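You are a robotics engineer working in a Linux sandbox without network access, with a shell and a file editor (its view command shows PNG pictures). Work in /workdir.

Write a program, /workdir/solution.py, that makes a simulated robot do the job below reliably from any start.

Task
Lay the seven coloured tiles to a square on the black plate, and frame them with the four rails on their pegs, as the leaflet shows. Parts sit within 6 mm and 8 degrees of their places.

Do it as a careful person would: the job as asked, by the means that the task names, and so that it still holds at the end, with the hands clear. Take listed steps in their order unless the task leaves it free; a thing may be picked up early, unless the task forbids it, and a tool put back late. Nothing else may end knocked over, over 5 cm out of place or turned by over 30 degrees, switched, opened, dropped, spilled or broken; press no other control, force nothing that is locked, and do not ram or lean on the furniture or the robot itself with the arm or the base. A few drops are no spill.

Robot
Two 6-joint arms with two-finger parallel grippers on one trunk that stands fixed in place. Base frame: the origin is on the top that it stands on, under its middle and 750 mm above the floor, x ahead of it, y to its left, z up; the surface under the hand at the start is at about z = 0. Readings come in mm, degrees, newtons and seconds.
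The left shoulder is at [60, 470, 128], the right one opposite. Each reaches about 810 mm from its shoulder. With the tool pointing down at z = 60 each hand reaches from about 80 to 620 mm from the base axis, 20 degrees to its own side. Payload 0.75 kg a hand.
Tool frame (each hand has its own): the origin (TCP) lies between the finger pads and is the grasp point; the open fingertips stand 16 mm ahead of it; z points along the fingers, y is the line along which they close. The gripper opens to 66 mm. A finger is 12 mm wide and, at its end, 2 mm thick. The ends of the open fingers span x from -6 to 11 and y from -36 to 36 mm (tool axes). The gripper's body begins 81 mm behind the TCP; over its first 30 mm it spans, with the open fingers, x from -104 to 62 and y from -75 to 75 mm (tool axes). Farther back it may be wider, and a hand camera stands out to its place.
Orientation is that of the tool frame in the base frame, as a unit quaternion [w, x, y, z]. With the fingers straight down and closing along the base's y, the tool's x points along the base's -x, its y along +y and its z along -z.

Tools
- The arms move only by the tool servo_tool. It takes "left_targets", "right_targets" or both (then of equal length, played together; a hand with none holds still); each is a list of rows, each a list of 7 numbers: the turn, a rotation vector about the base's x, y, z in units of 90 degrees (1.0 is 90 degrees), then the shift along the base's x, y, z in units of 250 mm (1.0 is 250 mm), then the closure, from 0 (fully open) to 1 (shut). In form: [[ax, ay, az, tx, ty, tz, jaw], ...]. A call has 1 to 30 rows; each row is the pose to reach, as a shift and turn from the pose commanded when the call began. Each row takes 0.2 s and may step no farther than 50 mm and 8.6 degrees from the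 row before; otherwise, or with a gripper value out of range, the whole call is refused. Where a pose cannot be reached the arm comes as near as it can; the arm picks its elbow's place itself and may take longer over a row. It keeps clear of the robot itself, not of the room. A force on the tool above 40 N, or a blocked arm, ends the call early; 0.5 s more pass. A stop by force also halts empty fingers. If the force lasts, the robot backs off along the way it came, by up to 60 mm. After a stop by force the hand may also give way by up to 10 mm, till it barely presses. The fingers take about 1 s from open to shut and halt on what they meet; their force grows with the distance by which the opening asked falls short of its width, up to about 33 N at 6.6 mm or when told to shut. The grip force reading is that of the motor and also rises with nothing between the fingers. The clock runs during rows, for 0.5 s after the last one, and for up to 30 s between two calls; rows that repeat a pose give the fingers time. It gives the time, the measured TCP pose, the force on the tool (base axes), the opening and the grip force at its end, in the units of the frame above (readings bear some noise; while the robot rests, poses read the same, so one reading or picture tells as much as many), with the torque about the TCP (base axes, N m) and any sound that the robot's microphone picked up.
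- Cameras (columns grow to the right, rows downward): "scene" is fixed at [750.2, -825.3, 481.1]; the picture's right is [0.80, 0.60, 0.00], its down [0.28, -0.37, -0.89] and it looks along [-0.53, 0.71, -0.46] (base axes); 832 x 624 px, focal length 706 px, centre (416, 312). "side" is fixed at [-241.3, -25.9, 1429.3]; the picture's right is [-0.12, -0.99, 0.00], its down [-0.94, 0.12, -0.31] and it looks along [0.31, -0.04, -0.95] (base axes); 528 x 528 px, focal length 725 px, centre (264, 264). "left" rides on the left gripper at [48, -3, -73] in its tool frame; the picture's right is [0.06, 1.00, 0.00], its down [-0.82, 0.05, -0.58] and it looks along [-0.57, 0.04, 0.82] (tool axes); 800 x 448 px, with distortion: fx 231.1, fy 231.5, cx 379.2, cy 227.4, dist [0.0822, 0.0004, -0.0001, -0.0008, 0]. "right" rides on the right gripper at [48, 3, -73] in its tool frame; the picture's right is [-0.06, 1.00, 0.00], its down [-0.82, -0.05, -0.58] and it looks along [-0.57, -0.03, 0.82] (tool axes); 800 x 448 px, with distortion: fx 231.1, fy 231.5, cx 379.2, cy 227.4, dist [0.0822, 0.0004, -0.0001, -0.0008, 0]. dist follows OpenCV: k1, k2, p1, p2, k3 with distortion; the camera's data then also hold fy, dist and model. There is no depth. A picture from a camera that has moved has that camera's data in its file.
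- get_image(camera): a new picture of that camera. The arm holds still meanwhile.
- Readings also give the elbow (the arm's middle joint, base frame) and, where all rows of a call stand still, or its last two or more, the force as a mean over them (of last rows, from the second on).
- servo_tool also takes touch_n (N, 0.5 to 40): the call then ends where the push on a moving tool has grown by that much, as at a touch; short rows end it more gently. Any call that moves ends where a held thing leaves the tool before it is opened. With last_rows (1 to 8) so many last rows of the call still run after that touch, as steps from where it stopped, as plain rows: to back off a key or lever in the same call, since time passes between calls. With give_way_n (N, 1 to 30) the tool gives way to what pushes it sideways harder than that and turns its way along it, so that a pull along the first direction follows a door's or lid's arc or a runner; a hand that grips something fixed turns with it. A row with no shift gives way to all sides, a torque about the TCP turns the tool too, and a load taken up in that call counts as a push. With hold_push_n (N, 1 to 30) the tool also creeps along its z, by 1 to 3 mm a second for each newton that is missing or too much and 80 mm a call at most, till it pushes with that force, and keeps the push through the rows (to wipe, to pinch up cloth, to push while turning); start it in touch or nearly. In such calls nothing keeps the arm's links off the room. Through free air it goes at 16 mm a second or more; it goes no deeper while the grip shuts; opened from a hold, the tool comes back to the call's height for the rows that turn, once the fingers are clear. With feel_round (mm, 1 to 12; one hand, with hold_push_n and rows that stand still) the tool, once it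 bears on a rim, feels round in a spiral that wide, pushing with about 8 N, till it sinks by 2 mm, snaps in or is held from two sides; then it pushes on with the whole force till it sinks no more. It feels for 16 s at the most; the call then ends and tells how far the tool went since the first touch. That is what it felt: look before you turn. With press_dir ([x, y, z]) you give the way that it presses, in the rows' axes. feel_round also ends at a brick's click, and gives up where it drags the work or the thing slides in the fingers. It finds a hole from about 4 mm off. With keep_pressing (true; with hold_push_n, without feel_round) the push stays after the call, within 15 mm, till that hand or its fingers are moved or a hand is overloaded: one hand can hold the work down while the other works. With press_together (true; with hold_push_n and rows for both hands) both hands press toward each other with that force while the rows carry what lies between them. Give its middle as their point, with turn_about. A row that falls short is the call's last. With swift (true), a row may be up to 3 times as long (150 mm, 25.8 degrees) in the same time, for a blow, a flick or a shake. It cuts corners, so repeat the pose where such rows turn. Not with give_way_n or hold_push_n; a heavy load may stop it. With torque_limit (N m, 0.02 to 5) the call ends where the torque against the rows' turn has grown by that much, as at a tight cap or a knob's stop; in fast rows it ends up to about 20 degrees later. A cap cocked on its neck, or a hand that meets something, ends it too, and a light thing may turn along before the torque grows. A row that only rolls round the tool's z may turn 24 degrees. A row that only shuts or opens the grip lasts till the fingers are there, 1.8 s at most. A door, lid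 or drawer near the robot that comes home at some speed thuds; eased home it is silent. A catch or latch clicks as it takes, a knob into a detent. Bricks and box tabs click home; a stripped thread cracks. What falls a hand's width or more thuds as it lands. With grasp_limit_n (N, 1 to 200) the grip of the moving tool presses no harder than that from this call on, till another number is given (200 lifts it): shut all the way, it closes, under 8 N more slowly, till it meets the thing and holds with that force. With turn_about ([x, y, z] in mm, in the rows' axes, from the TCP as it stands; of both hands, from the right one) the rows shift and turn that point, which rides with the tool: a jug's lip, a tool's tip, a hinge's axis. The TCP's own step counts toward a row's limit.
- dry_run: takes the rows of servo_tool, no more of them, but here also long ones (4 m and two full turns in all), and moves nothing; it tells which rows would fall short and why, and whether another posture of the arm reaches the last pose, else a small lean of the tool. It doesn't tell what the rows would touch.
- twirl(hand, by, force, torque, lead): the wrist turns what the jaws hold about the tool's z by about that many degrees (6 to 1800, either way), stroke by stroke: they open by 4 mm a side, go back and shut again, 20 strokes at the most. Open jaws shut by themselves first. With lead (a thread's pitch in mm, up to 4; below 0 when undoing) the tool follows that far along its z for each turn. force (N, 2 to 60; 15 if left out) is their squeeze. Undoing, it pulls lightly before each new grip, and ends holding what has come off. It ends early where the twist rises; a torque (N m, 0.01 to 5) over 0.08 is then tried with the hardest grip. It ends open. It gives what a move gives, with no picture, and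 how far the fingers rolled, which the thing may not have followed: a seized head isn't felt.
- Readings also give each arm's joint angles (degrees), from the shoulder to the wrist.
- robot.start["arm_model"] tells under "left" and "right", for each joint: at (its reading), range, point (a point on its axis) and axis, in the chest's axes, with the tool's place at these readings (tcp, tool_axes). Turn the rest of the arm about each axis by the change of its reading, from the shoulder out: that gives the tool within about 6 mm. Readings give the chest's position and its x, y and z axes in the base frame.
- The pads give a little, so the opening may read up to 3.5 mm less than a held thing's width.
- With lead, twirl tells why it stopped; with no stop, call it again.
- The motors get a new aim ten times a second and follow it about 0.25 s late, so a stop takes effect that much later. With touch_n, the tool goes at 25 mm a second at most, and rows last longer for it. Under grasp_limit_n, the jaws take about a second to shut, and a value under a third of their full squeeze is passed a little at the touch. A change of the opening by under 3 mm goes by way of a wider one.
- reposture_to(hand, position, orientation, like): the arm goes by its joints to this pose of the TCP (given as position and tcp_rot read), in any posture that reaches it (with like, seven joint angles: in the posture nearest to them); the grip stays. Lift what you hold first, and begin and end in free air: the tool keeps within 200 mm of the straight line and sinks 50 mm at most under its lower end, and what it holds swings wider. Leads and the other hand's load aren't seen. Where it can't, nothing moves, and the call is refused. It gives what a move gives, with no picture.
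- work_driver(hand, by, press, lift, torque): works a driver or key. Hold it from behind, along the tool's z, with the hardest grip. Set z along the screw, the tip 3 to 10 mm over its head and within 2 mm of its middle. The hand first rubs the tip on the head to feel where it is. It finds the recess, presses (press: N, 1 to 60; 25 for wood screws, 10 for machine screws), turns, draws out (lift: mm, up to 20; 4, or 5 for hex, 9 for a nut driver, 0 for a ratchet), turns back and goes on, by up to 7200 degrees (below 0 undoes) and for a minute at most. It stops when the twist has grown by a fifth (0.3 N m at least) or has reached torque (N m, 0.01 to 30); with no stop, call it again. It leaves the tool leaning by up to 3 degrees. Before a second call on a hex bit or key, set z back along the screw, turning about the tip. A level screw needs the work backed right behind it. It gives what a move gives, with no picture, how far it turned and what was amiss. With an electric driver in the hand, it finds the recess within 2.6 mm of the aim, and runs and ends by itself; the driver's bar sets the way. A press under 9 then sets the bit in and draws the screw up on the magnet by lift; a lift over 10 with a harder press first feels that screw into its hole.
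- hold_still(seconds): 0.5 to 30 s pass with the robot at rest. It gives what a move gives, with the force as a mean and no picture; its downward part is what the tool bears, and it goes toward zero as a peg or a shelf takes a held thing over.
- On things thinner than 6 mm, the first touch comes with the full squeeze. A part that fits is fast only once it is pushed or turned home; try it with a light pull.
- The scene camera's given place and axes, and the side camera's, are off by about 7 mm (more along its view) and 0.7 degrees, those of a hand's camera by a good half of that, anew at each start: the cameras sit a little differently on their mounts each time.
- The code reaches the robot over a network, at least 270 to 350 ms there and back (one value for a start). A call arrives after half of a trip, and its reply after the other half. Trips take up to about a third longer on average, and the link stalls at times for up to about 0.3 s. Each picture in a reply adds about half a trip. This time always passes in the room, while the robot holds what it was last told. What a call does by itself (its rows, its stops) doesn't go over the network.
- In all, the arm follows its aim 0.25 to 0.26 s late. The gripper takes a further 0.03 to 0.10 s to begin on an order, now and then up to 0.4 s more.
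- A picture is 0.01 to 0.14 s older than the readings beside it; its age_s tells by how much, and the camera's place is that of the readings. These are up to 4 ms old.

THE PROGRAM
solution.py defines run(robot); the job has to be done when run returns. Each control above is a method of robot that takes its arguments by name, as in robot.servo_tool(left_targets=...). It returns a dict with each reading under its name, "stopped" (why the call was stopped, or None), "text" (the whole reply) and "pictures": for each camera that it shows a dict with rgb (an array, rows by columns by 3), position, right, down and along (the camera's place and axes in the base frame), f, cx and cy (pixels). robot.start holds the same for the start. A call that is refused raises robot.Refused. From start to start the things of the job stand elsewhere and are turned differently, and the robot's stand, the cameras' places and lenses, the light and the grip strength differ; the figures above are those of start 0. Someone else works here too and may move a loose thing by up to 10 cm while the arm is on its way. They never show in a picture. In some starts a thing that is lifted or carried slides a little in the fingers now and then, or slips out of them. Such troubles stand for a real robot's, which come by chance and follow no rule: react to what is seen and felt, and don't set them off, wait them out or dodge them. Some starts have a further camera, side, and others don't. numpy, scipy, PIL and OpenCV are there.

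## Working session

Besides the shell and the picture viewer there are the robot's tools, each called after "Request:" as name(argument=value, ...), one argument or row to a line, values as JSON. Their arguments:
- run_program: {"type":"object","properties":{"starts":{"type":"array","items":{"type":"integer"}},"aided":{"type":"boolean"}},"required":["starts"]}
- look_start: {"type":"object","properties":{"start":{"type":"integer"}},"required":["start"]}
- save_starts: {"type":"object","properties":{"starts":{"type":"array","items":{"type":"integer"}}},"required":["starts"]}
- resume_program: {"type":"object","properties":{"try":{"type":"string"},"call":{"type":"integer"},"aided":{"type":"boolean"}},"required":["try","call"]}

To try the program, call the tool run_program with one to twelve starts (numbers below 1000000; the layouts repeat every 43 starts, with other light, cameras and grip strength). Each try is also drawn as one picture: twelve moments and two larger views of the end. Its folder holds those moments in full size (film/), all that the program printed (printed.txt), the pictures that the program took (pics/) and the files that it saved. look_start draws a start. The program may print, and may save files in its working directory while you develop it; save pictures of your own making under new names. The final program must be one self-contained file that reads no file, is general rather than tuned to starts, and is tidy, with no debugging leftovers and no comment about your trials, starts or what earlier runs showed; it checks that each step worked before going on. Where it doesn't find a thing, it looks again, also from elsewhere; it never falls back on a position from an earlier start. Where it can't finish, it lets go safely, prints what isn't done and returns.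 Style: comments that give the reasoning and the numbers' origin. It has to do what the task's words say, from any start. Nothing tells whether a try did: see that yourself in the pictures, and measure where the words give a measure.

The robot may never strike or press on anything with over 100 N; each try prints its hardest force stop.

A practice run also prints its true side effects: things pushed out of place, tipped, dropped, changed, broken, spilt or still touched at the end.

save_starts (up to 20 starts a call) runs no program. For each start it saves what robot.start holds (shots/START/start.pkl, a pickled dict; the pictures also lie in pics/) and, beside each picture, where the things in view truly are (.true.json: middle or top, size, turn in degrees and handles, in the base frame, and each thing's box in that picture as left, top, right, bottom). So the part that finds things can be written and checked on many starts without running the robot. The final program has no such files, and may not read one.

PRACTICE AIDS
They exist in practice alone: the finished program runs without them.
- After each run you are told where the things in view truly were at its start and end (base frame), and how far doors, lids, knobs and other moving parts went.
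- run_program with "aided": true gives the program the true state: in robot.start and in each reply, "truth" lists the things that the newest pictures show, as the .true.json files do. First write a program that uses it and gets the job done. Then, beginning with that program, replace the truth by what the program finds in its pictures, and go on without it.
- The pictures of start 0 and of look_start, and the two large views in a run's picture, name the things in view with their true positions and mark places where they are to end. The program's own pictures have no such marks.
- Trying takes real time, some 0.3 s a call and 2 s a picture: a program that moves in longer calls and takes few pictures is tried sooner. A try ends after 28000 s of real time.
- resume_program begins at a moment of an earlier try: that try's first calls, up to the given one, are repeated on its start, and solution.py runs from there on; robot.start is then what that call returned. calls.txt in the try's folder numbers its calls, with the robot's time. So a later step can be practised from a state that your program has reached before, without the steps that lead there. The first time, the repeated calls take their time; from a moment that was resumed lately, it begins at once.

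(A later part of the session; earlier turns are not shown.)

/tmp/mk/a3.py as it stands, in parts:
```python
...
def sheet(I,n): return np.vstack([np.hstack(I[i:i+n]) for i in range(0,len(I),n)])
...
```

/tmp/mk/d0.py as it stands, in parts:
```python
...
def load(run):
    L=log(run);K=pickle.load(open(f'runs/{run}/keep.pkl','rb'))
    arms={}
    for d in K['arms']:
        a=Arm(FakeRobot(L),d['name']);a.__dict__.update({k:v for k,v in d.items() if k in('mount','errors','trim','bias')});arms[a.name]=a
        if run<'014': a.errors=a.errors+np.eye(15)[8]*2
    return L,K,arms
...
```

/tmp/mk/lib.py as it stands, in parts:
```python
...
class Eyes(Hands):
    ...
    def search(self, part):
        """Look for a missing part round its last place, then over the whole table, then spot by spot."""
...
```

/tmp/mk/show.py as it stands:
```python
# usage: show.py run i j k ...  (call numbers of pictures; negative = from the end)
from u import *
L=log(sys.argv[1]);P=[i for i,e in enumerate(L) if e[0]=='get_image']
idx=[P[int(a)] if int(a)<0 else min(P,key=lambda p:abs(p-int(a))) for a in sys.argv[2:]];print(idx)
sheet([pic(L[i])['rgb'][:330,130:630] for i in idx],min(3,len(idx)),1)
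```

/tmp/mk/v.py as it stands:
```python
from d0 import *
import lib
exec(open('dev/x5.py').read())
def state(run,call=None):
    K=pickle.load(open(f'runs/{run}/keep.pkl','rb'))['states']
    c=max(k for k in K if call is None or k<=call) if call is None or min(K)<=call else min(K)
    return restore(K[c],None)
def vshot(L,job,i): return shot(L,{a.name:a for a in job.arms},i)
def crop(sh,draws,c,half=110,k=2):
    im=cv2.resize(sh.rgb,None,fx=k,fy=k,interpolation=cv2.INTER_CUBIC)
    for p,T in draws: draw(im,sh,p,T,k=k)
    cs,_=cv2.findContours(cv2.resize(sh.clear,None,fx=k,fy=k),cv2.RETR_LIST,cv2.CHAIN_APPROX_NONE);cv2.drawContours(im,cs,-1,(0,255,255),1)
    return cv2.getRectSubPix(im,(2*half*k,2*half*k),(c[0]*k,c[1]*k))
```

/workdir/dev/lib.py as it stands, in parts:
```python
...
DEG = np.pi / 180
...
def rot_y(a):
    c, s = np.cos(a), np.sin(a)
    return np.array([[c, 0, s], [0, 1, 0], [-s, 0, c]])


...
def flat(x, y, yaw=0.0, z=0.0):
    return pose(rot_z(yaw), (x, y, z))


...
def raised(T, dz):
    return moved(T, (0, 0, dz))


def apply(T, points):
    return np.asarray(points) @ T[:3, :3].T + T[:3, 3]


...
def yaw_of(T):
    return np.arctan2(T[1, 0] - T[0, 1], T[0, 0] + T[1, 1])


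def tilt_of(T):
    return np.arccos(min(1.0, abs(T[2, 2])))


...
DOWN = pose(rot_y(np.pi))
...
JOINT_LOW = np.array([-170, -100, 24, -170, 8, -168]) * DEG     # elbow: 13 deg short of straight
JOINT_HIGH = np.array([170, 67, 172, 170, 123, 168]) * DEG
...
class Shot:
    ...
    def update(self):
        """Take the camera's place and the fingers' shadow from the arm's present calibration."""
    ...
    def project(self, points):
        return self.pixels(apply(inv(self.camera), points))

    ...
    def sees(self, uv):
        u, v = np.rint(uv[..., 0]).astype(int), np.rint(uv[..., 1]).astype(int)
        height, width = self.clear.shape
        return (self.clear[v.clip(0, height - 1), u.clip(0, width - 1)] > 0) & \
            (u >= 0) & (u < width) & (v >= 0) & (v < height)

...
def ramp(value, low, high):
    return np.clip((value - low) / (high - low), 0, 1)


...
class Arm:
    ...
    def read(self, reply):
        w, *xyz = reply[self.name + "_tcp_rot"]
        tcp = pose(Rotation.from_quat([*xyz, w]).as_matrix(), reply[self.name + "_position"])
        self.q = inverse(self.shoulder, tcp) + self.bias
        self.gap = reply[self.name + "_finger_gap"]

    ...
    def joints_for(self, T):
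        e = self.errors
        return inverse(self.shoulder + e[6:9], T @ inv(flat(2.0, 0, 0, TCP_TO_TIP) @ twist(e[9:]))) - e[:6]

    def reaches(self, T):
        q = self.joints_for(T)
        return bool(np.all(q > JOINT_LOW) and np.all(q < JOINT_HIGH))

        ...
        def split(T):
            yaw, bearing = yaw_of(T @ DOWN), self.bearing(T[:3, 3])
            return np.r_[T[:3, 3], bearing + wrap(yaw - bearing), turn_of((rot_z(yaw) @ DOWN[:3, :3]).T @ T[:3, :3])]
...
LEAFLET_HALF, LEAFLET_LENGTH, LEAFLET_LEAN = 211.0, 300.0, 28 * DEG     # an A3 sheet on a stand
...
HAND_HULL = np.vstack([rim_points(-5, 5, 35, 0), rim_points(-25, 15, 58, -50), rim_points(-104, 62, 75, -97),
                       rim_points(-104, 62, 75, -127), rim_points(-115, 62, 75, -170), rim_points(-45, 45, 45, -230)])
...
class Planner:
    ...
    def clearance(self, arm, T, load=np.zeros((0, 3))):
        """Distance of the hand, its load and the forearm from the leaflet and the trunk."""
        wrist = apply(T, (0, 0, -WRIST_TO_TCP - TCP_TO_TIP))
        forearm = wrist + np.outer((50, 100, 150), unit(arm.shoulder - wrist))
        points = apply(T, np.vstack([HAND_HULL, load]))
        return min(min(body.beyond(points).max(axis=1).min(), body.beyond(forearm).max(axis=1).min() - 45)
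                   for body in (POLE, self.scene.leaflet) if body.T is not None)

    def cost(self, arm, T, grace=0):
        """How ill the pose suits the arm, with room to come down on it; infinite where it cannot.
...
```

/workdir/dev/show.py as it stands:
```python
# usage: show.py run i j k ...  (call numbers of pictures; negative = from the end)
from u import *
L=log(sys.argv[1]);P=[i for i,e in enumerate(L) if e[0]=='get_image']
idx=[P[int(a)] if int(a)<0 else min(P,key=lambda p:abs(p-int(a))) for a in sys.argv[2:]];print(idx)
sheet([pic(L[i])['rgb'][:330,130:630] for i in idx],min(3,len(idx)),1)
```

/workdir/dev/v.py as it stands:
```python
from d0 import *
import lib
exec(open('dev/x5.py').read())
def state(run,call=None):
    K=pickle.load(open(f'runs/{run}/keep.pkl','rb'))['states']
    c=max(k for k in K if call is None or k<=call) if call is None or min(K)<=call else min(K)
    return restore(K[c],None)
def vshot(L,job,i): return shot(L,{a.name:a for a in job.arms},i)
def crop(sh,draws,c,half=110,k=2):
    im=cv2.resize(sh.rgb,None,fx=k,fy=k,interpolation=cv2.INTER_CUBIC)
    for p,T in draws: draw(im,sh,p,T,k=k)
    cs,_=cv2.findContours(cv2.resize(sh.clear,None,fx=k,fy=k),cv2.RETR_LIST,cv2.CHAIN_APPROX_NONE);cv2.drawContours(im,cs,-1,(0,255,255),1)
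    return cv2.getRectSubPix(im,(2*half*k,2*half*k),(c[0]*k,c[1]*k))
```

```bash
cd /workdir; python3 dev/show.py 045_start267 179 181 192 240 264 274; sed -n 40,60p runs/045_start267/notes.txt; sed -n 195,212p runs/045_start267/notes.txt; ls runs/045_start267 runs/045_start267/film
```

```text
[179, 181, 192, 240, 264, 274]
[53] move left [237.76  67.8  117.28] -166.22 1 miss [-0.44  0.47 -1.66] None
[54] left -100 n 96 [0.34 0.19 0.04 0.17 0.02 0.09]
[54] calibrated left [0.48 0.58 0.77 0.83 0.73 0.64 0.85 0.87 0.68 1.13 0.7  0.56] [-0.9  -0.42  0.03 -0.55 -2.18 -1.66 -0.45  1.17 -0.41  1.1   0.65 -0.47  0.08 -0.09 -0.01]
[54] leaflet [174.6  77.4  -0. ] 1224.7
[54] board 0.68 335.0 -212.5 -90.0
[54]   measure pink [144.57 289.14   2.15] 140.6 tilt 0.06 0.69 0.32 [0.68 0.44 0.69]
[54] spot pink 0.85 4 False 0.73 [144.57 289.14   4.65] 0.06
[54]   measure blue [435.81 274.03   1.03] 154.93 tilt 0.14 0.69 0.31 [0.69 0.42 0.67]
[54] spot blue 0.63 4 False 0.55 [435.81 274.02   3.53] 0.14
[54]   measure yellow [ 171.91 -200.44    0.63] 89.95 tilt 0.08 0.96 0.31 [0.96]
[54] spot yellow 0.8 4 False 0.49 [ 171.91 -200.44    3.13] 0.08
[54]   measure orange [254.55 266.84   1.58] -125.3 tilt 0.06 0.82 0.34 [0.82 0.6  0.82]
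[54] spot orange 0.69 4 False 0.49 [254.55 266.84   4.08] 0.06
[54]   measure red [ 151.76 -265.41    0.89] 96.51 tilt 0.04 0.78 0.35 [0.78 0.52 0.78]
[54] spot red 0.9 4 False 0.68 [ 151.76 -265.42    3.39] 0.04
[54]   measure purple [302.31 199.17   0.95] 153.26 tilt 0.03 0.96 0.25 [0.96]
[54] spot purple 0.86 4 False 0.72 [302.31 199.17   3.45] 0.03
[54]   measure green [110.83  26.92   0.45] 52.07 tilt 0.13 1.0 0.32 [1.]
[54] spot green 0.94 4 False 0.76 [110.83  26.93   2.95] 0.13
[54]   measure rail [ 343.11 -224.42   10.31] 74.85 tilt 0.02 0.87 0.27 [0.87 0.63 0.28 0.6  0.47 0.87]
[54] spot rail 0.79 16 False 0.83 [ 343.11 -224.42   16.31] 0.02
[173]   laid pink [ 0.45  1.93  0.01 -0.08] 0.97
[173]   measure rail [286.98 -53.67  14.47] -0.69 tilt 0.02 0.62 0.23 [0.62 0.65 0.05 0.62]
[173]   measure rail [352.17  28.19  14.74] 89.29 tilt 0.04 0.95 0.14 [0.93 0.98]
[173]   measure pink [321.99  21.06  14.82] -0.7 tilt 0.03 0.94 0.18 [0.94 0.97]
[173]   inspected rail [ 0.13  0.2   0.47 -0.06] 0.02 False
[173]   inspected rail [ 0.12  0.28  0.74 -0.08] 0.04 False
[173]   inspected pink [ 0.75  1.92  0.82 -0.07] 0.03 False
[173] KEPT
[175] move left [375.81 274.02  85.  ] 0.0 1 miss [-0.84  1.45  0.63] None
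[178] move left [450.81 274.02  85.  ] 180.0 2 miss [-3.13 -1.07 -0.51] None
[179]   measure blue [437.48 275.35   1.03] 155.25 tilt 0.08 1.0 0.39 [1.]
[179]   measure purple [304.64 196.68   0.03] 153.19 tilt 0.0 1.0 0.5 [1.]
[179]   measure blue [436.26 273.21   1.01] 155.18 tilt 0.04 1.0 0.25 [1.]
[179]   measure purple [302.76 194.34   0.52] 153.28 tilt 0.06 0.96 0.85 [0.96]
[179] rake blue left 20.98 0.0 [-46.     0.     1.77] 20.0 [12.  0.  0.]
[180] move left [390.26 273.21  56.77] 180.0 1 miss [ 2.91 -1.29  2.26] None
[181]   measure blue [436.45 273.82   0.8 ] 155.15 tilt 0.02 1.0 0.21 [1.]
[182]   rehearse [-0.1   3.34 -1.17]
runs/045_start267:
calls.txt
film
film.png
keep.pkl
log.pkl
notes.txt
pics
printed.txt
solution.py

runs/045_start267/film:
00_0s.png
01_25s.png
02_51s.png
03_109s.png
04_136s.png
05_183s.png
06_233s.png
07_293s.png
08_373s.png
09_517s.png
10_640s.png
11_777s.png
```

View /workdir/v/a.png

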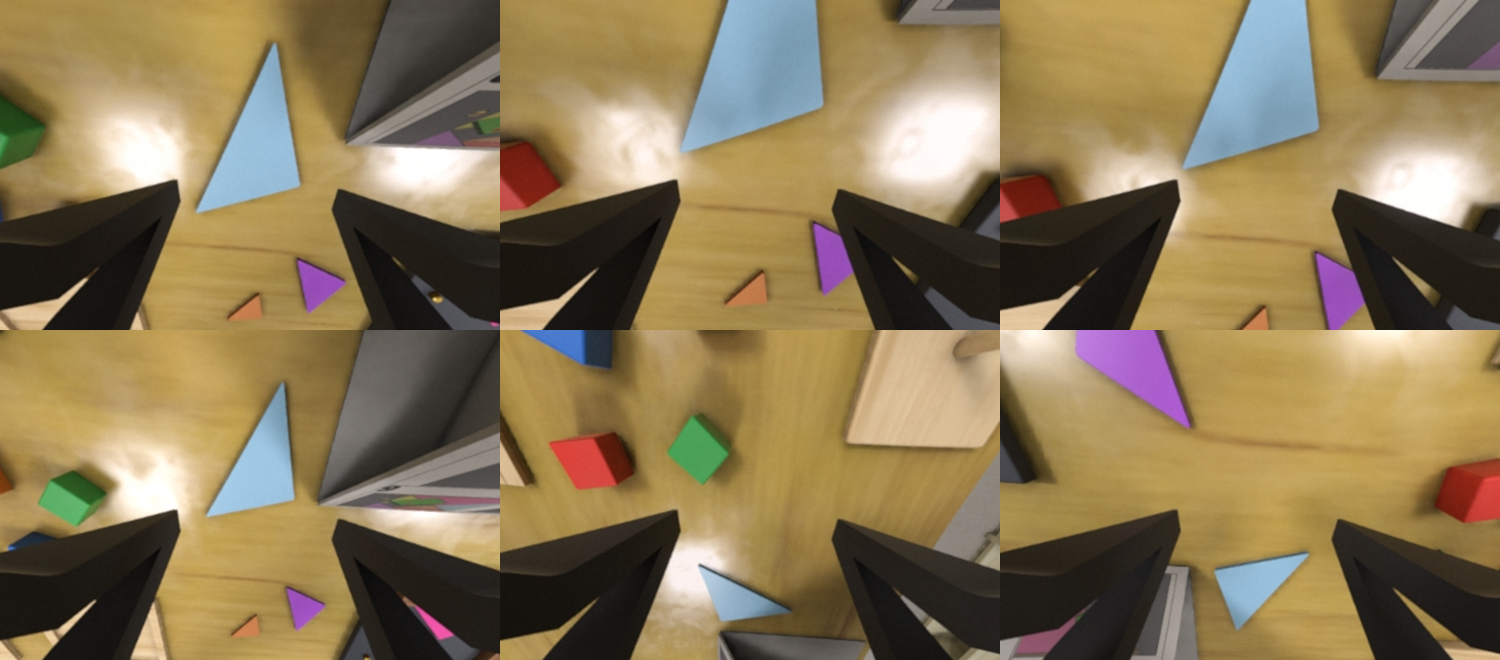

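```bash
cd /workdir; cat > /tmp/a.py <<'E'
import sys; sys.path.insert(0,'dev')
from v import *
from lib import *
job=state('045_start267',173)
sc=job.scene
print('leaflet',sc.leaflet.T[:3,3],yaw_of(sc.leaflet.T)/DEG, np.round(sc.leaflet.footprint,0), sc.leaflet.top)
p=sc.tiles['blue']
print(p.T[:3,3],yaw_of(p.T)/DEG, np.round(p.footprint))
arm=job.arms[0]
for g in p.grasps:
    T=p.T@g.approach
    c=job.planner.cost(arm,T)
    q=arm.joints_for(T); spare=np.minimum(q - JOINT_LOW, JOINT_HIGH - q) / DEG
    print(round(g.cost,1), 'yaw',round(yaw_of(T@DOWN)/DEG), 'tilt',round(tilt_of(T@DOWN)/DEG), 'cost',round(c,1),'clear',round(job.planner.clearance(arm,T),1),'spare',round(spare.min()), 'reach',arm.reaches(raised(T,55)), 'low',round(apply(T, HAND_HULL[80:])[:, 2].min()))
E
python3 /tmp/a.py; cat src/p6_scene.py | sed -n 1,200p
```

```text
leaflet [456.19 307.98   0.  ] -0.6236355330884945 [[ 666.  306.]
 [ 597.  306.]
 [ 456.  308.]
 [ 452. -114.]
 [ 592. -116.]
 [ 662. -116.]] 264.8842778576781
[435.81 274.03   1.03] 154.92645992927433 [[501. 267.]
 [389. 319.]
 [389. 319.]
 [388. 319.]
 [417. 237.]
 [419. 236.]
 [419. 236.]
 [501. 266.]]
0.0 yaw -25 tilt 0 cost inf clear -31.9 spare 43 reach True low 100
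1.5 yaw -25 tilt 0 cost inf clear -31.9 spare 43 reach True low 100
2.0 yaw -25 tilt 0 cost inf clear -31.9 spare 43 reach True low 101
1.5 yaw -25 tilt 12 cost inf clear -11.0 spare 35 reach True low 84
3.0 yaw -25 tilt 12 cost inf clear -11.0 spare 35 reach True low 84
3.5 yaw -25 tilt 12 cost inf clear -10.4 spare 35 reach True low 86
1.5 yaw -25 tilt 12 cost inf clear -52.3 spare 35 reach True low 76
3.0 yaw -25 tilt 12 cost inf clear -52.3 spare 35 reach True low 76
3.5 yaw -25 tilt 12 cost inf clear -52.3 spare 35 reach True low 77
3.1 yaw -25 tilt 25 cost inf clear 5.3 spare 16 reach True low 65
4.6 yaw -25 tilt 25 cost inf clear 5.3 spare 16 reach True low 65
5.1 yaw -25 tilt 25 cost inf clear 5.9 spare 16 reach True low 66
3.1 yaw -25 tilt 25 cost inf clear -68.1 spare 26 reach True low 48
4.6 yaw -25 tilt 25 cost inf clear -68.1 spare 26 reach True low 48
5.1 yaw -25 tilt 25 cost inf clear -67.8 spare 26 reach True low 49
0.0 yaw 155 tilt 0 cost inf clear -3.2 spare -10 reach False low 99
1.5 yaw 155 tilt 0 cost inf clear -3.2 spare -10 reach False low 99
2.0 yaw 155 tilt 0 cost inf clear -2.7 spare -10 reach False low 101
1.5 yaw 155 tilt 12 cost inf clear -21.7 spare -10 reach False low 85
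3.0 yaw 155 tilt 12 cost inf clear -21.7 spare -10 reach False low 85
3.5 yaw 155 tilt 12 cost inf clear -21.7 spare -10 reach False low 86
1.5 yaw 155 tilt 12 cost inf clear 5.2 spare -8 reach False low 76
3.0 yaw 155 tilt 12 cost inf clear 5.2 spare -8 reach False low 76
3.5 yaw 155 tilt 12 cost inf clear 5.8 spare -8 reach False low 77
3.1 yaw 155 tilt 25 cost inf clear -39.8 spare -11 reach False low 65
4.6 yaw 155 tilt 25 cost inf clear -39.8 spare -11 reach False low 65
5.1 yaw 155 tilt 25 cost inf clear -39.3 spare -11 reach False low 67
3.1 yaw 155 tilt 25 cost inf clear 5.3 spare -4 reach False low 47
4.6 yaw 155 tilt 25 cost inf clear 5.3 spare -4 reach False low 47
5.1 yaw 155 tilt 25 cost inf clear 5.9 spare -4 reach False low 49


# ----------------------------------------------------------------- the scene

LEAFLET_HALF, LEAFLET_LENGTH, LEAFLET_LEAN = 211.0, 300.0, 28 * DEG     # an A3 sheet on a stand
BOARD_TOP = 10.0


class Scene:
    """What lies where on the table, as far as the pictures have shown it."""

    def __init__(self):
        self.plate = Body(box(-1, 1, -1, 1) * PLATE_HALF, PLATE_TOP)
        self.anchor = None          # the plate's level pose, which each picture then refines
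        self.pegs = [Body(ring(PEG_RADIUS + 0.2, 8), PEG_TOP) for _ in PEGS]
        self.board = Body(box(-95, 95, -100, 100), BOARD_TOP)
        ridge = LEAFLET_LENGTH * np.array([np.sin(LEAFLET_LEAN), np.cos(LEAFLET_LEAN)])
        self.leaflet = Body(np.array([(0, 0), (210, 0), ridge]), 2 * LEAFLET_HALF)      # lies on its side
        self.tiles = {name: Part(name) for name in TILES}
        self.rails = [Part("rail") for _ in range(4)]
        self.parts = [*self.tiles.values(), *self.rails]
        self.grid = Grid(-60, 680, -520, 520, 2.5)
        self.known = np.zeros(self.grid.shape, bool)      # cells that show the bare table or one of these things

    def set_plate(self, T):
        for part in self.parts:
            if part.laid:
                part.T = T @ inv(self.plate.T) @ part.T
        self.plate.T = T
        for peg, place in zip(self.pegs, PEGS):
            peg.T = T @ flat(*place)

    def low_things(self, *but):
        return [b for b in (self.plate, self.board, *self.pegs, *self.parts) if b.T is not None and b not in but]

    def missing(self):
        return [part for part in self.parts if part.T is None]

    def loose(self):
        return [part for part in self.parts if part.T is not None and not part.laid]

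    def floor_at(self, point):
        """Height of the plate, board or table under a point."""
        return max([b.height for b in (self.plate, self.board)
                    if b.T is not None and outside(point, b.footprint) < 0], default=0.0)

    def find_leaflet(self, shots):
        """Slide the sheet's outline about behind the plate until white paper ends just there."""
        papers = []
        for shot in shots:
            rgb = np.float32(shot.rgb / shot.arm.tint)
            top = rgb.max(axis=2)
            papers.append(ramp(np.ptp(rgb, axis=2) / (top + 1), 0.25, 0.15) * ramp(top, 110, 150))

        def border(inset):
            half = LEAFLET_HALF - inset
            face = [(0, y, inset) for y in np.linspace(-200, 200, 40)] + \
                [(0, y, z) for y in (-half, half) for z in np.linspace(10, 230, 30)]
            return np.array(face) @ rot_y(LEAFLET_LEAN).T

        inner, outer = (np.vstack([border(sign * d) for d in (2, 5, 10)]) for sign in (1, -1))

        def contrast(x):
            total = 0
            for shot, paper in zip(shots, papers):
                a, b = (shot.project(apply(self.plate.T @ flat(*x), p)) for p in (inner, outer))
                both = shot.sees(a) & shot.sees(b)
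                total += paper[tuple(np.int32(a[both] + 0.5).T[::-1])].sum()
                total -= paper[tuple(np.int32(b[both] + 0.5).T[::-1])].sum()
            return total

        x = np.array([PLATE_HALF + 70, 0.0, 0.0])
        for ranges in ((70, 200, 20 * DEG), (30, 100, 6 * DEG), (8, 12, 2 * DEG)):
            for step in np.diag(ranges):
                x = max((x + k * step for k in np.linspace(-1, 1, 41)), key=contrast)
        note("leaflet", x, float(contrast(x)))
        if contrast(x) > 100:
            self.leaflet.T = self.plate.T @ flat(*x) @ pose(rot_x(np.pi / 2), (0, LEAFLET_HALF, 0))

    def views(self, shots, grid, z):
        """Each picture as it falls on the plane at height z, with a weight for each cell."""
        points = np.dstack([grid.points, np.full(grid.shape, z)])
        result = []
        for shot in shots:
            rgb, seen = grid.view(shot, z)
            eye = shot.camera[:3, 3]
            if self.leaflet.T is not None:
                seen &= ~self.leaflet.hides(eye, points)
            glare = ramp(rgb.min(axis=-1), 190, 235)
            result.append((shot, rgb, seen * (1.02 - glare) * ramp(norm(points - eye, axis=-1), 520, 200) ** 2))
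        return result

    @staticmethod
    def evidence(views, name):
        """From -1 to 1 for each cell, whether it has the named colour; 0 where no picture tells."""
        votes = sum(weight * (2 * coloured(shot, rgb, name) - 1) for shot, rgb, weight in views)
        return votes / (sum(weight for _, _, weight in views) + 0.01)

    def survey(self, shots):
        """Find the board, the bare table and all parts that are still unknown."""
        low, high = self.views(shots, self.grid, 4), self.views(shots, self.grid, 16)
        if self.board.T is None:
            middle = self.views(shots, self.grid, BOARD_TOP)
            evidence = np.maximum(self.evidence(middle, "board"), -0.5 - 0.5 * self.evidence(middle, "table"))
            evidence[self.grid.mask(self.plate.footprint)] = -1
            score, x, y, yaw = self.grid.match(evidence, self.board.outline, 10, np.arange(-90, 90, 2) * DEG)
            note("board", float(score), x, y, yaw / DEG)
            self.board.T = flat(x, y, yaw) if score > 0.3 else None
        for part in self.parts * 2:         # twice, since a part that lies on another helps to explain it
            if part.T is None:
                self.spot(part, {16: high} if part.is_rail else {4: low}, self.grid)
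        self.chart(low, 12)

    def chart(self, views, margin):
        """Take as known what shows the bare table, and the things found with a margin for their shadows."""
        # The wooden toys are as pale as the table in a lamp's glare, but they are so from every side.
        matt = np.max([coloured(shot, rgb, "matt table") * (weight > 0) for shot, rgb, weight in views], axis=0)
        self.known |= (matt > 0.5) & (self.evidence(views, "table") > 0.2)
        brush = np.ones((2 * round(margin / self.grid.cell) + 1,) * 2, np.uint8)
        for body in self.low_things():
            self.known |= cv2.dilate(np.uint8(self.grid.mask(body.footprint)), brush) > 0

    def spot(self, part, layers, grid):
        """Match the part's shape to its colour's patches, and keep the first whose outline fits.

        layers holds the views for each height at which the part's top may be.
        """
        evidence = {z: self.evidence(views, part.name) for z, views in layers.items()}
        for other, layer in product(self.parts, evidence.values()):
            if other is not part and other.T is not None:
                # Another part may hide this one, or lie under it; a rail is never found twice.
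                there = grid.mask(other.footprint)
                layer[there] = -1 if other.name == part.name else 0.7 * layer[there].clip(0)
        yaws = np.arange(0, 360 / part.folds, 3 if part.is_rail else 8) * DEG
        for attempt in range(3):
            score, x, y, yaw, z, flipped = max(
                (*grid.match(evidence[z], outline_of(part.name, flipped), 6, yaws), z, flipped)
                for z, flipped in product(layers, {False, part.name == "red"}))
            if score < 0.2:
                break
            if flipped != part.flipped:
                part.shape(flipped)
            guess = flat(x, y, yaw, max(z - part.height, self.floor_at(np.array([x, y]))))
            if not attempt:
                part.hint = guess[:3, 3]
            shots = sorted((shot for shot, _, _ in layers[z]),
                           key=lambda shot: -np.mean(shot.sees(shot.project(apply(guess, part.corners))))
                           / norm(shot.camera[:3, 3] - guess[:3, 3]) ** 2)[:3]
            there = grid.mask(hull(apply(guess, part.corners)))
            if evidence[z][there].mean() > 0.15 and self.measure(part, shots, guess, (9, 6, 4, 2, 2)):
                note("spot", part.name, float(score), z, flipped, float(evidence[z][there].mean()), part.middle, tilt_of(part.T) / DEG)
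                return
            for layer in evidence.values():
                layer[there] = -1

    def spot_on_edge(self, part, shots):
        """Where a fallen tile stands on an edge, with x across it: a thin line has its colour from foot to top."""
        x, y = part.last[:2]
        grid, floor = Grid(x - 100, x + 100, y - 100, y + 100, 1.0), self.floor_at(part.last[:2])
        possible, shown = np.ones(grid.shape, bool), np.zeros(grid.shape, int)
        for height in (5, 11, 17):
            for shot, rgb, weight in self.views(shots, grid, floor + height):
                shaded = np.max([coloured(shot, gain * rgb, part.name) for gain in (1, 1.4, 2)], axis=0)
                there = cv2.dilate(np.uint8(shaded > 0.5), np.ones((3, 3), np.uint8)) > 0
                possible &= there | (weight == 0)
                shown += there & (weight > 0)
        count, labels = cv2.connectedComponents(np.uint8(possible & (shown >= 3)))
        for patch in (labels == label for label in range(1, count)):
            if np.sum(shown[patch] >= 6) > 100:
                (across, along), axes = np.linalg.eigh(np.cov(grid.points[patch].T))
                note("  on edge", grid.points[patch].mean(axis=0), patch.sum(), np.sqrt([across, along]))
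                if across < 3 ** 2 and along > 9 ** 2:      # a toy cube of the same colour is 7 mm each way
                    return flat(*grid.points[patch].mean(axis=0), np.arctan2(axes[1, 0], axes[0, 0]), floor)
        return None

    def propped(self, part, T):
        """Whether the part, at T, rests on the edge of something or on another part."""
        footprint, middle = hull(apply(T, part.corners)), apply(T, (0, 0, part.height / 2))

        def under(body):
            if body not in self.parts:
                return outside(middle, body.footprint) > -3
            return body.middle[2] < middle[2] or body.laid and not (part.laid and part.is_rail >= body.is_rail)

        # To lean on a thing, a touch is enough; and the board's edge is known to some 5 mm only.
        margin = np.interp(tilt_of(T) / DEG, (2, 4, 10, 12, 55, 60), (-1.5, 1, 1, 6, 6, -1.5))
        return any(gap_between(footprint, body.footprint) < margin and under(body)
                   for body in self.low_things(part, *self.pegs))

    def in_frame(self, part, T):
        """How deep a laid part at T would stick in a rail. A fit may stray there, as rails shade and hide edges."""
        corners = apply(T, part.corners)
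        return max([np.minimum(-outside(corners, rail.footprint), rail.top - corners[:, 2]).max()
                    for rail in self.rails if part.laid and rail.laid and rail is not part], default=0.0)

    def measure(self, part, shots, guess, reaches, least=0.5):
        """Fit a part that lies somewhere, and keep its pose if the pictures bear it out.

        The right pose mostly explains 0.9 of the outline, a wrong roll of a rail only one
        of its long edges. Where two poses do equally well, the plainer one is taken.
```

View /workdir/runs/045_start267/film/00_0s.png

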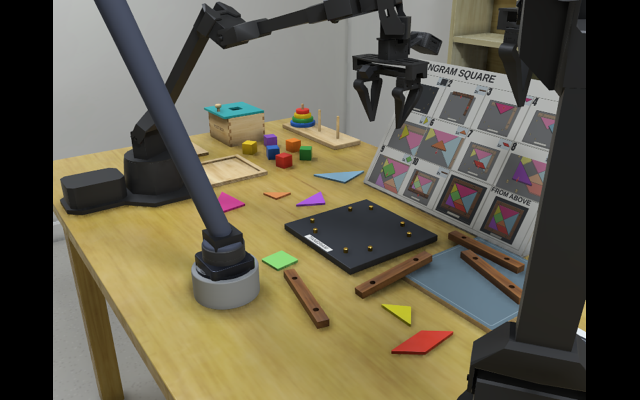

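```bash
cd /workdir; ls shots/9 shots/9/pics; python3 - <<'E'
import json,glob
d=json.load(open(glob.glob('shots/9/pics/*scene*.true.json')[0]))
print(type(d), (d if isinstance(d,list) else list(d.keys()))[:3])
for t in (d if isinstance(d,list) else d['things']):
    if 'leaf' in json.dumps(t) or 'plate' in json.dumps(t): print(t)
E
cat dev/u.py | head -60; cat dev/d0.py
```

```text
shots/9:
pics
start.pkl

shots/9/pics:
000_left.json
000_left.png
000_left.true.json
000_right.json
000_right.png
000_right.true.json
000_scene.json
000_scene.png
000_scene.true.json
000_side.json
000_side.png
000_side.true.json
<class 'dict'> ['time_s', 'things']
{'name': 'frame plate', 'centre': [280.0, 25.0, 11.0], 'size': [200.0, 200.0, 22.0], 'yaw': -90.0, 'tilt': 0, 'foot_top_z': [0.0, 22.0], 'box': [442, 348, 663, 452]}
{'name': 'tangram leaflet', 'centre': [545.0, 10.0, 133.0], 'size': [420.0, 193.0, 265.0], 'yaw': -90.0, 'tilt': 0, 'foot_top_z': [0.0, 265.0], 'box': [699, 244, 832, 568]}
import sys,pickle,glob; sys.path.insert(0,'dev')
from lib import *
np.set_printoptions(precision=2,suppress=True,linewidth=200)
def log(run): return pickle.load(open(f'runs/{run}/log.pkl','rb'))
def pic(e):
    p=dict(list(e[2]['pictures'].values())[0]);p['rgb']=cv2.imdecode(p['png'],1);return p
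def sheet(ims,cols,scale=1,name='v/a.png'):
    ims=[cv2.resize(np.uint8(np.clip(i,0,255)),None,fx=scale,fy=scale,interpolation=cv2.INTER_AREA if scale<1 else cv2.INTER_CUBIC) for i in ims]
    while len(ims)%cols: ims.append(ims[0]*0)
    cv2.imwrite(name,np.vstack([np.hstack(ims[i:i+cols]) for i in range(0,len(ims),cols)])[:,:,::-1])
def joints(L,name):
    """(call, commanded q, read q, rows) per servo call of one arm"""
    side=1 if name=='left' else -1;sh=np.array([60,470*side,128.])
    rq=lambda r:np.array(r[name+'_joint angles'])[[0,1,3,4,5,6]]*DEG*(-side,1,1,-side,1,-side)
    C=forward(sh,rq(L[0][2]));out=[]
    for i,e in enumerate(L):
        if e[0]=='servo_tool' and name+'_targets' in e[1]:
            Ts=[pose(turn(np.array(r[:3])*90*DEG)@C[:3,:3],C[:3,3]+np.array(r[3:6])*250) for r in e[1][name+'_targets']];C=Ts[-1]
            out.append((i,inverse(sh,C)/DEG,rq(e[2])/DEG,np.array([inverse(sh,T) for T in Ts])/DEG,e[2]))
    return out
from u import *
class FakeRobot:
    def __init__(s,L): s.start=L[0][2]
def load(run):
    L=log(run);K=pickle.load(open(f'runs/{run}/keep.pkl','rb'))
    arms={}
    for d in K['arms']:
        a=Arm(FakeRobot(L),d['name']);a.__dict__.update({k:v for k,v in d.items() if k in('mount','errors','trim','bias')});arms[a.name]=a
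        if run<'014': a.errors=a.errors+np.eye(15)[8]*2
    return L,K,arms
def shot(L,arms,i):
    e=L[i];a=arms[e[1]['camera']];p=pic(e)
    for j in range(i,-1,-1):
        if a.name+'_finger_gap' in L[j][2]: a.gap=L[j][2][a.name+'_finger_gap'];break
    u,_,v=np.linalg.svd(np.array([p['right'],p['down'],p['along']]).T)
    q=inverse(a.shoulder,pose(u@v,p['position'])@inv(tool_camera(a.side)))
    return Shot(a,p,q)
RUNS=['012_start%d'%s for s in (9,16,36,45,29,14,23,6,24,13,42,18)]+['011_start10']
def set_tint(L,K,arms):
    S={i:shot(L,arms,i) for i,t in K['tags'].items() if t=='survey'}
    for a in arms.values():
        t=np.median([s.table/s.table[1] for s in S.values() if s.arm is a],axis=0);a.tint=t/(TABLE_COLOUR/TABLE_COLOUR[1])
    return S
def draw(im,sh,part,T,col=(255,255,255),k=1):
    for f in (at_height(part.outline,part.height),at_height(part.outline,0))[:1+part.is_rail]:
        uv=sh.project(apply(T,f));cv2.polylines(im,[np.int32(((uv+.5)*k-.5)*16)],True,col,1,cv2.LINE_AA,4)
    if part.is_rail:
        for h in HOLES:
            uv=sh.project(apply(T,at_height([h+HOLE_RADIUS*rot_z(a)[:2,0] for a in np.arange(16)*np.pi/8],12)));cv2.polylines(im,[np.int32(((uv+.5)*k-.5)*16)],True,col,1,cv2.LINE_AA,4)
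def truth_all(L):
    th={}
    for e in L:
        t=e[2].get('truth') or []
        for x in (t['things'] if isinstance(t,dict) else t):
            if 'size' in x: th[(x['name'],tuple(x['centre']))]=x
    return list(th.values())
```

```bash
cd /workdir; cat src/p9_eyes.py
```

```text
# ------------------------------------------------------- looking and finding

def view_pose(target, yaw, pitch, roll, distance):
    """A hand pose that has the target in the clear part of the picture, above the fingers."""
    T = hand_pose((0, 0, 0), yaw, pitch, roll)
    return moved(T, target - apply(T, (45.0, 0, -94) + distance * np.array([-0.17, 0, 0.985])))


class Eyes(Hands):
    """Getting to know the table at the start, finding parts again, and checking those that are laid."""

    def get_to_know(self):
        """Look over the table with both hands, and calibrate them on their fingers and the plate."""
        scene, shots = self.scene, []
        for arm in self.arms:
            self.active = arm
            self.park()
        for arm in self.arms:
            own = self.sweep(arm)
            self.travel(arm, hand_pose((200, 260 * arm.side, 160), -90 * DEG * arm.side, -20 * DEG))
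            arm.set_gap(16)
            arm.mount = find_mount(own + [arm.look()], arm.mount)
            arm.tint = np.median([shot.table / shot.table[1] for shot in own], axis=0) * TABLE_COLOUR[1] / TABLE_COLOUR
            arm.aim_gap(OPEN)
            shots += own
        for shot in shots:
            shot.update()
        plate = spot_plate([shot for shot in shots if abs(shot.hand[1, 3]) < 300])
        views = []
        for arm in self.arms[::-1]:
            plate = self.calibrate_arm(arm, plate, views)
        shots += [shot for shot, _, _ in views]
        for shot in shots:
            shot.update()
        scene.anchor = plate
        scene.set_plate(plate)
        scene.find_leaflet(shots)
        scene.survey(shots)
        for arm in self.arms[::-1]:
            self.touch_plate(arm)
        keep(self)

    def touch_plate(self, arm):
        """The pictures leave the fingers' length open by a millimetre or two: a touch on the plate tells it."""
        scene = self.scene
        spots = [scene.plate.T @ hand_pose((x, y, PLATE_TOP), yaw * DEG)
                 for x, y, yaw in product((-70, -30, 10), (-75, -30, 10, 50), range(0, 360, 45))]
        spots = [T for T in spots if finger_room(T, (0, 0), scene.low_things(scene.plate, scene.board)) > 10]
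        # From there the camera should look across the plate, as it will at work.
        middle = scene.plate.middle
        spot = min(spots, key=lambda T: self.planner.cost(arm, T) + norm(apply(T, (-30, 0, 0)) - middle) / 30)
        place = inv(scene.plate.T) @ spot
        arm.aim_gap(0)
        self.hover(arm, spot)
        spot = scene.plate.T @ place
        for height in (20, 6):
            arm.land(raised(spot, height), 0.9)
        arm.go(raised(spot, -3.5), step=1.5, trust=0.0)         # presses with about 10 N
        length = arm.hand[2, 3] - spot[2, 3]
        note("touch", arm.name, place[:2, 3], yaw_of(place @ DOWN) / DEG, float(length), arm.force)
        arm.rise(45)
        arm.aim_gap(OPEN)
        if -2 < length < 3.5:
            arm.lengthen(length)

    def sweep(self, arm):
        """Pictures of this arm's half of the table, from well above all that stands on it."""
        shots = []
        arm.aim_gap(OPEN)
        for y, pitch in ((480, 0), (360, 0), (240, 0), (120, 0), (100, 24)):
            self.travel(arm, hand_pose((290, y * arm.side, 205 - 1.2 * pitch), -90 * DEG * arm.side, pitch * DEG))
            shots.append(arm.look())
        return shots

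    def calibrate_arm(self, arm, plate, views):
        """Add this arm's views of the plate, from many sides, and refit its errors after each."""
        toward = unit((plate[:3, 3] - arm.shoulder) * (1, 1, 0))
        before, misses = len(views), np.zeros(1)
        for yaw, pitch, roll, distance in ((0, 15, 0, 290), (55, 10, 20, 260), (100, -10, 25, 230), (25, 10, 0, 190),
                                           (-55, 10, -20, 260), (-100, -10, -25, 230)):
            T = view_pose(plate[:3, 3], arm.bearing(plate[:3, 3]) + yaw * DEG, pitch * DEG, roll * DEG, distance)
            places = (moved(T, -k * toward) for k in range(0, 200, 5))
            # The leaflet, not yet measured, stands behind the plate: the hand stays short of the plate's middle.
            T = next((T for T in places if self.planner.cost(arm, raised(T, -20)) < 7
                      and T[0, 3] < plate[0, 3] + 10), None)
            if T is None:
                continue
            self.travel(arm, T)
            shot = arm.look()
            rough = len(views) < before + 2
            guess, reaches = (spot_plate([shot]), (24, 14, 8, 5, 3, 2)) if rough else (plate, (10, 6, 3, 2))
            seen, information, good, _ = catch_plate(shot, guess, spread(15, 15, 5, 5), reaches)
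            note(arm.name, yaw, "n", good, twist_of(inv(plate) @ seen) / [1, 1, 1, DEG, DEG, DEG])
            if good > 50:
                views.append((shot, inv(shot.camera) @ seen, information))
                plate, misses = calibrate(self.arms, views, plate)
        while misses.max() > 4 and len(views) > before:         # sound views miss by about 1
            del views[misses.argmax()]
            plate, misses = calibrate(self.arms, views, plate) if views else (plate, np.zeros(1))
        note("calibrated", arm.name, misses, arm.errors / np.r_[[DEG] * 6, [1] * 6, [DEG] * 3])
        if len(views) < before + 4:
            raise Trouble(f"the {arm.name} camera's views of the plate do not agree")
        return plate

    def look_round(self, point, height, sides=2):
        """Look for the missing parts round a point. Returns the pictures."""
        scene, shots = self.scene, self.examine(point, height, sides)
        if not shots:
            return shots
        if not self.plate_seen:
            self.find_plate()
        grid = Grid(point[0] - 200, point[0] + 200, point[1] - 200, point[1] + 200, 2.5)
        layers = {z: scene.views(shots, grid, z) for z in range(5, 42, 6)}
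        for part in scene.missing() * 2:        # twice, since a part that lies on another helps to explain it
            if part.T is None:
                scene.spot(part, layers, grid)
                part.laid = part.T is not None and self.in_place(part)
        scene.chart(scene.views(shots, scene.grid, 4), 4)
        return shots

    def search_all_over(self):
        """Look over the whole table from above, and then spot by spot from close by."""
        scene, missing = self.scene, self.scene.missing()
        scene.survey([shot for arm in self.arms for shot in self.sweep(arm)])
        for part in missing:
            part.laid = part.T is not None and self.in_place(part)
            if part.T is None and part.hint is not None:
                self.look_round(part.hint, 85)
        for y, x in product(range(-390, 391, 130), (110, 240, 370, 500)):
            if scene.missing():
                self.look_round(np.array([x, y, 0.0]), 110)

    def examine(self, point, height, sides=2):
        """Close pictures of a place from several sides; the loose parts there are measured anew."""
        shots = list(islice(self.overlook(point, height), sides))
        for shot in shots:
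            self.review(shot, point, 120)
        return shots

    def lies_flat(self, part):
        return abs(self.offset(part)[2]) < 2.3 and tilt_of(self.place_of(part)) < 2.5 * DEG

    def in_place(self, part):
        """Whether a rail sits on its pegs, or a tile can be slid home; its edge may still ride on a neighbour."""
        if part.is_rail:
            part.home = min(RAIL_HOMES, key=lambda home: norm(home[:2, 3] - self.place_of(part)[:2, 3]))
        x, y, z, yaw = self.offset(part)
        if part.is_rail:        # so near its place, it can only lie flat with the pegs in its holes
            return bool(np.hypot(x, y) < 6 and abs(yaw) < 5 and self.lies_flat(part))
        askew = 15 + 10 * min(part.missed, 2)       # one that the fingers do not get round has to be pushed straight
        return bool(np.hypot(x, y) < 26 and abs(yaw) < askew and abs(z) < 4
                    and tilt_of(part.T) < 12 * DEG and not part.flipped)

    def inspect(self):
        """Measure the laid parts from two sides or more, which also shows if one rides on another."""
        scene, shots, cameras = self.scene, [], []
        # The later parts come first: if one rides on an earlier one, it hides that one's edge.
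        unsure = laid = [part for part in scene.parts[::-1]
                         if part.laid and all(other.laid for other in scene.lying_on(part))]
        if not laid:
            return
        for shot in self.overlook(scene.anchor[:3, 3], 105):
            if not self.plate_seen:
                before = scene.anchor
                self.find_plate()
                if norm(scene.anchor[:2, 3] - before[:2, 3]) > 5:
                    return self.inspect()
                continue
            # Pictures from different postures agree best if each is referred to the plate that it shows.
            shots.append(shot)
            cameras.append(inv(scene.plate.T) @ shot.camera)
            scene.set_plate(scene.anchor)
            for view, camera in zip(shots, cameras):
                view.camera = scene.anchor @ camera
            if len(shots) > 1:
                unsure = [part for part in unsure if not scene.measure(part, shots, part.T, (9, 6, 4, 2, 2), 0.6)]
                if not unsure:
                    break
        for part in laid:
            note("  inspected", part.name, self.offset(part), tilt_of(part.T) / DEG, part in unsure)
            part.laid = self.in_place(part)
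            if part in unsure and not scene.measure(part, shots, part.T, (3, 2, 2), 0.35):      # rails hide edges
                part.lose()
            elif part.laid and part.is_rail:        # the pegs place it better than a picture can
                part.T = scene.plate.T @ part.home
        if not all(part.laid for part in laid):
            raise Trouble(" and ".join(str(part) for part in laid if not part.laid) + " left the proper place")
```

```bash
cd /workdir; cat > dev/leaf_err.py <<'E'
import json,glob,re,os,numpy as np
def truth(lay):
    for s in (lay,lay+43,lay+86):
        for f in sorted(glob.glob(f'shots/{s}/pics/*.true.json')):
            th={t['name']:t for t in json.load(open(f))['things']}
            if 'frame plate' in th and 'tangram leaflet' in th: return th['frame plate'],th['tangram leaflet']
def rel(lay):
    t=truth(lay)
    if not t: return None
    p,l=t;a=np.radians(p['yaw']+90);d=np.subtract(l['centre'],p['centre'])[:2]
    return np.array([d[0]*np.cos(a)+d[1]*np.sin(a),-d[0]*np.sin(a)+d[1]*np.cos(a),l['yaw']-p['yaw']]),p,l
if __name__=='__main__':
  for lay in range(43):
    r=rel(lay)
    out=[]
    for n in sorted(glob.glob('runs/*/notes.txt')):
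        m=re.search(r'(\d+)_start(\d+)',n)
        if int(m[2])%43==lay and int(m[1])>=25:
            k=re.search(r'leaflet \[(.*?)\] (\S+)',open(n).read())
            if k:
                x=np.array(k[1].split(),float)
                out.append(f"{m[2]}:({x[0]+96.5-r[0][0]:.0f},{x[1]-r[0][1]:.0f},{np.degrees(x[2])-r[0][2]:.0f}|{float(k[2]):.0f})")
    print(lay,np.round(r[0]),r[1]['centre'][:2],r[1]['yaw'],r[2]['size'],' '.join(out))
E
python3 dev/leaf_err.py
```

```text
Traceback (most recent call last):
  File "/workdir/dev/leaf_err.py", line 22, in <module>
    out.append(f"{m[2]}:({x[0]+96.5-r[0][0]:.0f},{x[1]-r[0][1]:.0f},{np.degrees(x[2])-r[0][2]:.0f}|{float(k[2]):.0f})")
                                    ~^^^
TypeError: 'NoneType' object is not subscriptable
```

```bash
cd /workdir; python3 - <<'E'
import re
s=open('dev/leaf_err.py').read()
s=s.replace("""    for s in (lay,lay+43,lay+86):
        for f in sorted(glob.glob(f'shots/{s}/pics/*.true.json')):
            th={t['name']:t for t in json.load(open(f))['things']}
            if 'frame plate' in th and 'tangram leaflet' in th: return th['frame plate'],th['tangram leaflet']""","""    th={}
    for s in (lay,lay+43,lay+86):
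        for f in sorted(glob.glob(f'shots/{s}/pics/*.true.json')):
            th.update({t['name']:t for t in json.load(open(f))['things']})
    if 'frame plate' in th and 'tangram leaflet' in th: return th['frame plate'],th['tangram leaflet']""")
s=s.replace("    out=[]\n","    out=[]\n    if r is None: print(lay,'none');continue\n")
open('dev/leaf_err.py','w').write(s)
E
python3 dev/leaf_err.py; ls shots | wc -l
```

```text
0 none
1 none
2 [265. -15.   0.] [330.0, 25.0] -90.0 [420.0, 193.0, 265.0] 131:(4,-1,1|1435) 174:(5,0,1|1211) 217:(5,-1,1|1296)
3 [265. -15.   0.] [280.0, 25.0] -90.0 [420.0, 193.0, 265.0] 3:(1,-3,1|1614) 132:(2,0,0|1665) 218:(2,-2,1|1576)
4 [276. -13.   1.] [330.0, 75.0] -90.0 [420.0, 193.0, 265.0] 262:(4,-1,-0|1439)
5 none
6 [271. -11.  -1.] [330.0, 75.0] -90.0 [420.0, 193.0, 265.0] 221:(4,1,0|1744)
7 [265. -15.   0.] [330.0, 75.0] -90.0 [420.0, 193.0, 265.0] 7:(4,1,1|1790) 136:(4,1,1|1727) 179:(4,1,1|1610)
8 [275. -14.   0.] [280.0, -25.0] -90.0 [420.0, 193.0, 265.0] 180:(1,-1,1|1510)
9 [265. -15.   0.] [280.0, 25.0] -90.0 [420.0, 193.0, 265.0] 267:(6,92,-0|1225)
10 [272. -14.  -2.] [330.0, -25.0] -90.0 [420.0, 193.0, 265.0] 
11 [276. -14.   0.] [330.0, 75.0] -90.0 [420.0, 193.0, 265.0] 
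12 [265. -15.   0.] [280.0, -75.0] -90.0 [420.0, 193.0, 265.0] 12:(0,-1,0|1304) 270:(-0,-2,0|1616)
13 [276.  -9.   0.] [280.0, -75.0] -90.0 [420.0, 193.0, 265.0] 13:(3,1,-1|1782) 142:(3,-1,-1|1763) 185:(4,-2,-1|1798) 228:(2,-1,-1|1717)
14 [265. -15.   0.] [330.0, 25.0] -90.0 [420.0, 193.0, 265.0] 272:(5,-1,1|1327)
15 [265. -15.   0.] [330.0, -25.0] -90.0 [420.0, 193.0, 265.0] 15:(2,-3,1|1670) 273:(1,-1,0|1257)
16 [269. -31.   1.] [330.0, 75.0] -90.0 [420.0, 193.0, 265.0] 
17 none
18 [265. -15.   0.] [330.0, 25.0] -90.0 [420.0, 193.0, 265.0] 18:(5,-1,1|1550) 147:(3,0,-1|1491) 190:(5,1,0|1344)
19 [265. -15.   0.] [330.0, 75.0] -90.0 [420.0, 193.0, 265.0] 148:(4,-1,1|1074) 191:(5,1,1|1497)
20 [271. -35.   1.] [330.0, 25.0] -90.0 [420.0, 193.0, 265.0] 20:(6,-2,-0|1623) 278:(6,0,0|868)
21 [275.  -2.   0.] [330.0, 125.0] -90.0 [420.0, 193.0, 265.0] 21:(6,1,0|1597) 150:(6,1,1|1593) 193:(5,2,-1|1590)
22 [274.  53.   0.] [330.0, 75.0] -90.0 [420.0, 193.0, 265.0] 
23 [265. -15.   0.] [330.0, 25.0] -90.0 [420.0, 193.0, 265.0] 23:(5,-1,1|1574) 152:(5,4,0|1567) 195:(5,3,1|1636)
24 [265. -19.  -1.] [330.0, 75.0] -90.0 [420.0, 193.0, 265.0] 153:(4,-0,-0|1811) 239:(5,1,-0|1624)
25 [273.  15.   0.] [280.0, 25.0] -90.0 [420.0, 193.0, 265.0] 25:(2,-1,0|1639) 197:(3,1,0|1658)
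26 [273. -31.   2.] [330.0, 75.0] -90.0 [420.0, 193.0, 265.0] 26:(4,-1,-0|1513) 198:(5,-0,-1|1604)
27 none
28 [265. -15.   0.] [280.0, 25.0] -90.0 [420.0, 193.0, 265.0] 28:(5,-1,0|1531) 286:(2,1,-1|1640)
29 [273. -13.   0.] [330.0, 75.0] -90.0 [420.0, 193.0, 265.0] 29:(4,2,0|1568) 244:(5,1,0|1612)
30 [272.  65.   1.] [330.0, 125.0] -90.0 [420.0, 193.0, 265.0] 30:(4,-1,0|1881)
31 [270.   0.   2.] [330.0, 75.0] -90.0 [420.0, 193.0, 265.0] 31:(2,-1,-1|1412) 289:(5,-2,1|1428)
32 [274.  -6.  -1.] [330.0, -25.0] -90.0 [420.0, 193.0, 265.0] 32:(4,1,-0|1571) 247:(4,1,-0|1505)
33 none
34 none
35 [265. -15.   0.] [330.0, 25.0] -90.0 [420.0, 193.0, 265.0] 250:(4,-2,0|1438)
36 none
37 none
38 none
39 [265. -15.   0.] [280.0, 25.0] -90.0 [420.0, 193.0, 265.0] 39:(0,3,-1|1677) 297:(2,1,-0|1719)
40 [266. -14.   0.] [330.0, 25.0] -90.0 [420.0, 193.0, 265.0] 255:(6,-2,1|1290)
41 [265. -15.   0.] [330.0, -25.0] -90.0 [420.0, 193.0, 265.0] 41:(2,0,0|1671)
42 [265. -15.   0.] [330.0, 75.0] -90.0 [420.0, 193.0, 265.0] 
48
```

```bash
cd /workdir; cat > dev/leaf.py <<'E'
import sys; sys.path.insert(0,'dev')
from v import *
from leaf_err import rel
def shots_of(run):
    L=log(run);job=state(run,0)
    n=int(re.search(r'\[(\d+)\] leaflet',open(f'runs/{run}/notes.txt').read())[1])
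    sh=[vshot(L,job,i) for i in range(n+1) if L[i][0]=='get_image']
    return job,[s for s in sh if s.gap>30] if hasattr(sh[0],'gap') else sh
import re
if __name__=='__main__':
    run=sys.argv[1]
    job,shots=shots_of(run);sc=job.scene
    r=rel(int(run.split('start')[1])%43)[0]
    ims=[]
    for shot in shots:
        rgb = np.float32(shot.rgb / shot.arm.tint)
        top = rgb.max(axis=2)
        paper=ramp(np.ptp(rgb, axis=2) / (top + 1), 0.25, 0.15) * ramp(top, 110, 150)
        im=shot.rgb.copy()
        im[paper>0.5]=(255,255,0)
        for x,col in (((r[0]-92,r[1],r[2]*DEG),(0,255,0)),((174.6,77.4,0),(255,0,0))):
            face=np.array([(0,y,0) for y in np.linspace(-211,211,40)]+[(0,y,z) for y in (-211,211) for z in np.linspace(0,300,30)])@rot_y(LEAFLET_LEAN).T
            uv=shot.project(apply(sc.plate.T@flat(*x),face))
            for p in uv[shot.sees(uv)]: cv2.circle(im,(int(p[0]),int(p[1])),2,col,-1)
        ims.append(im)
    sheet(ims,5,0.48)
E
python3 dev/leaf.py 045_start267
```

```text
(no output)
```

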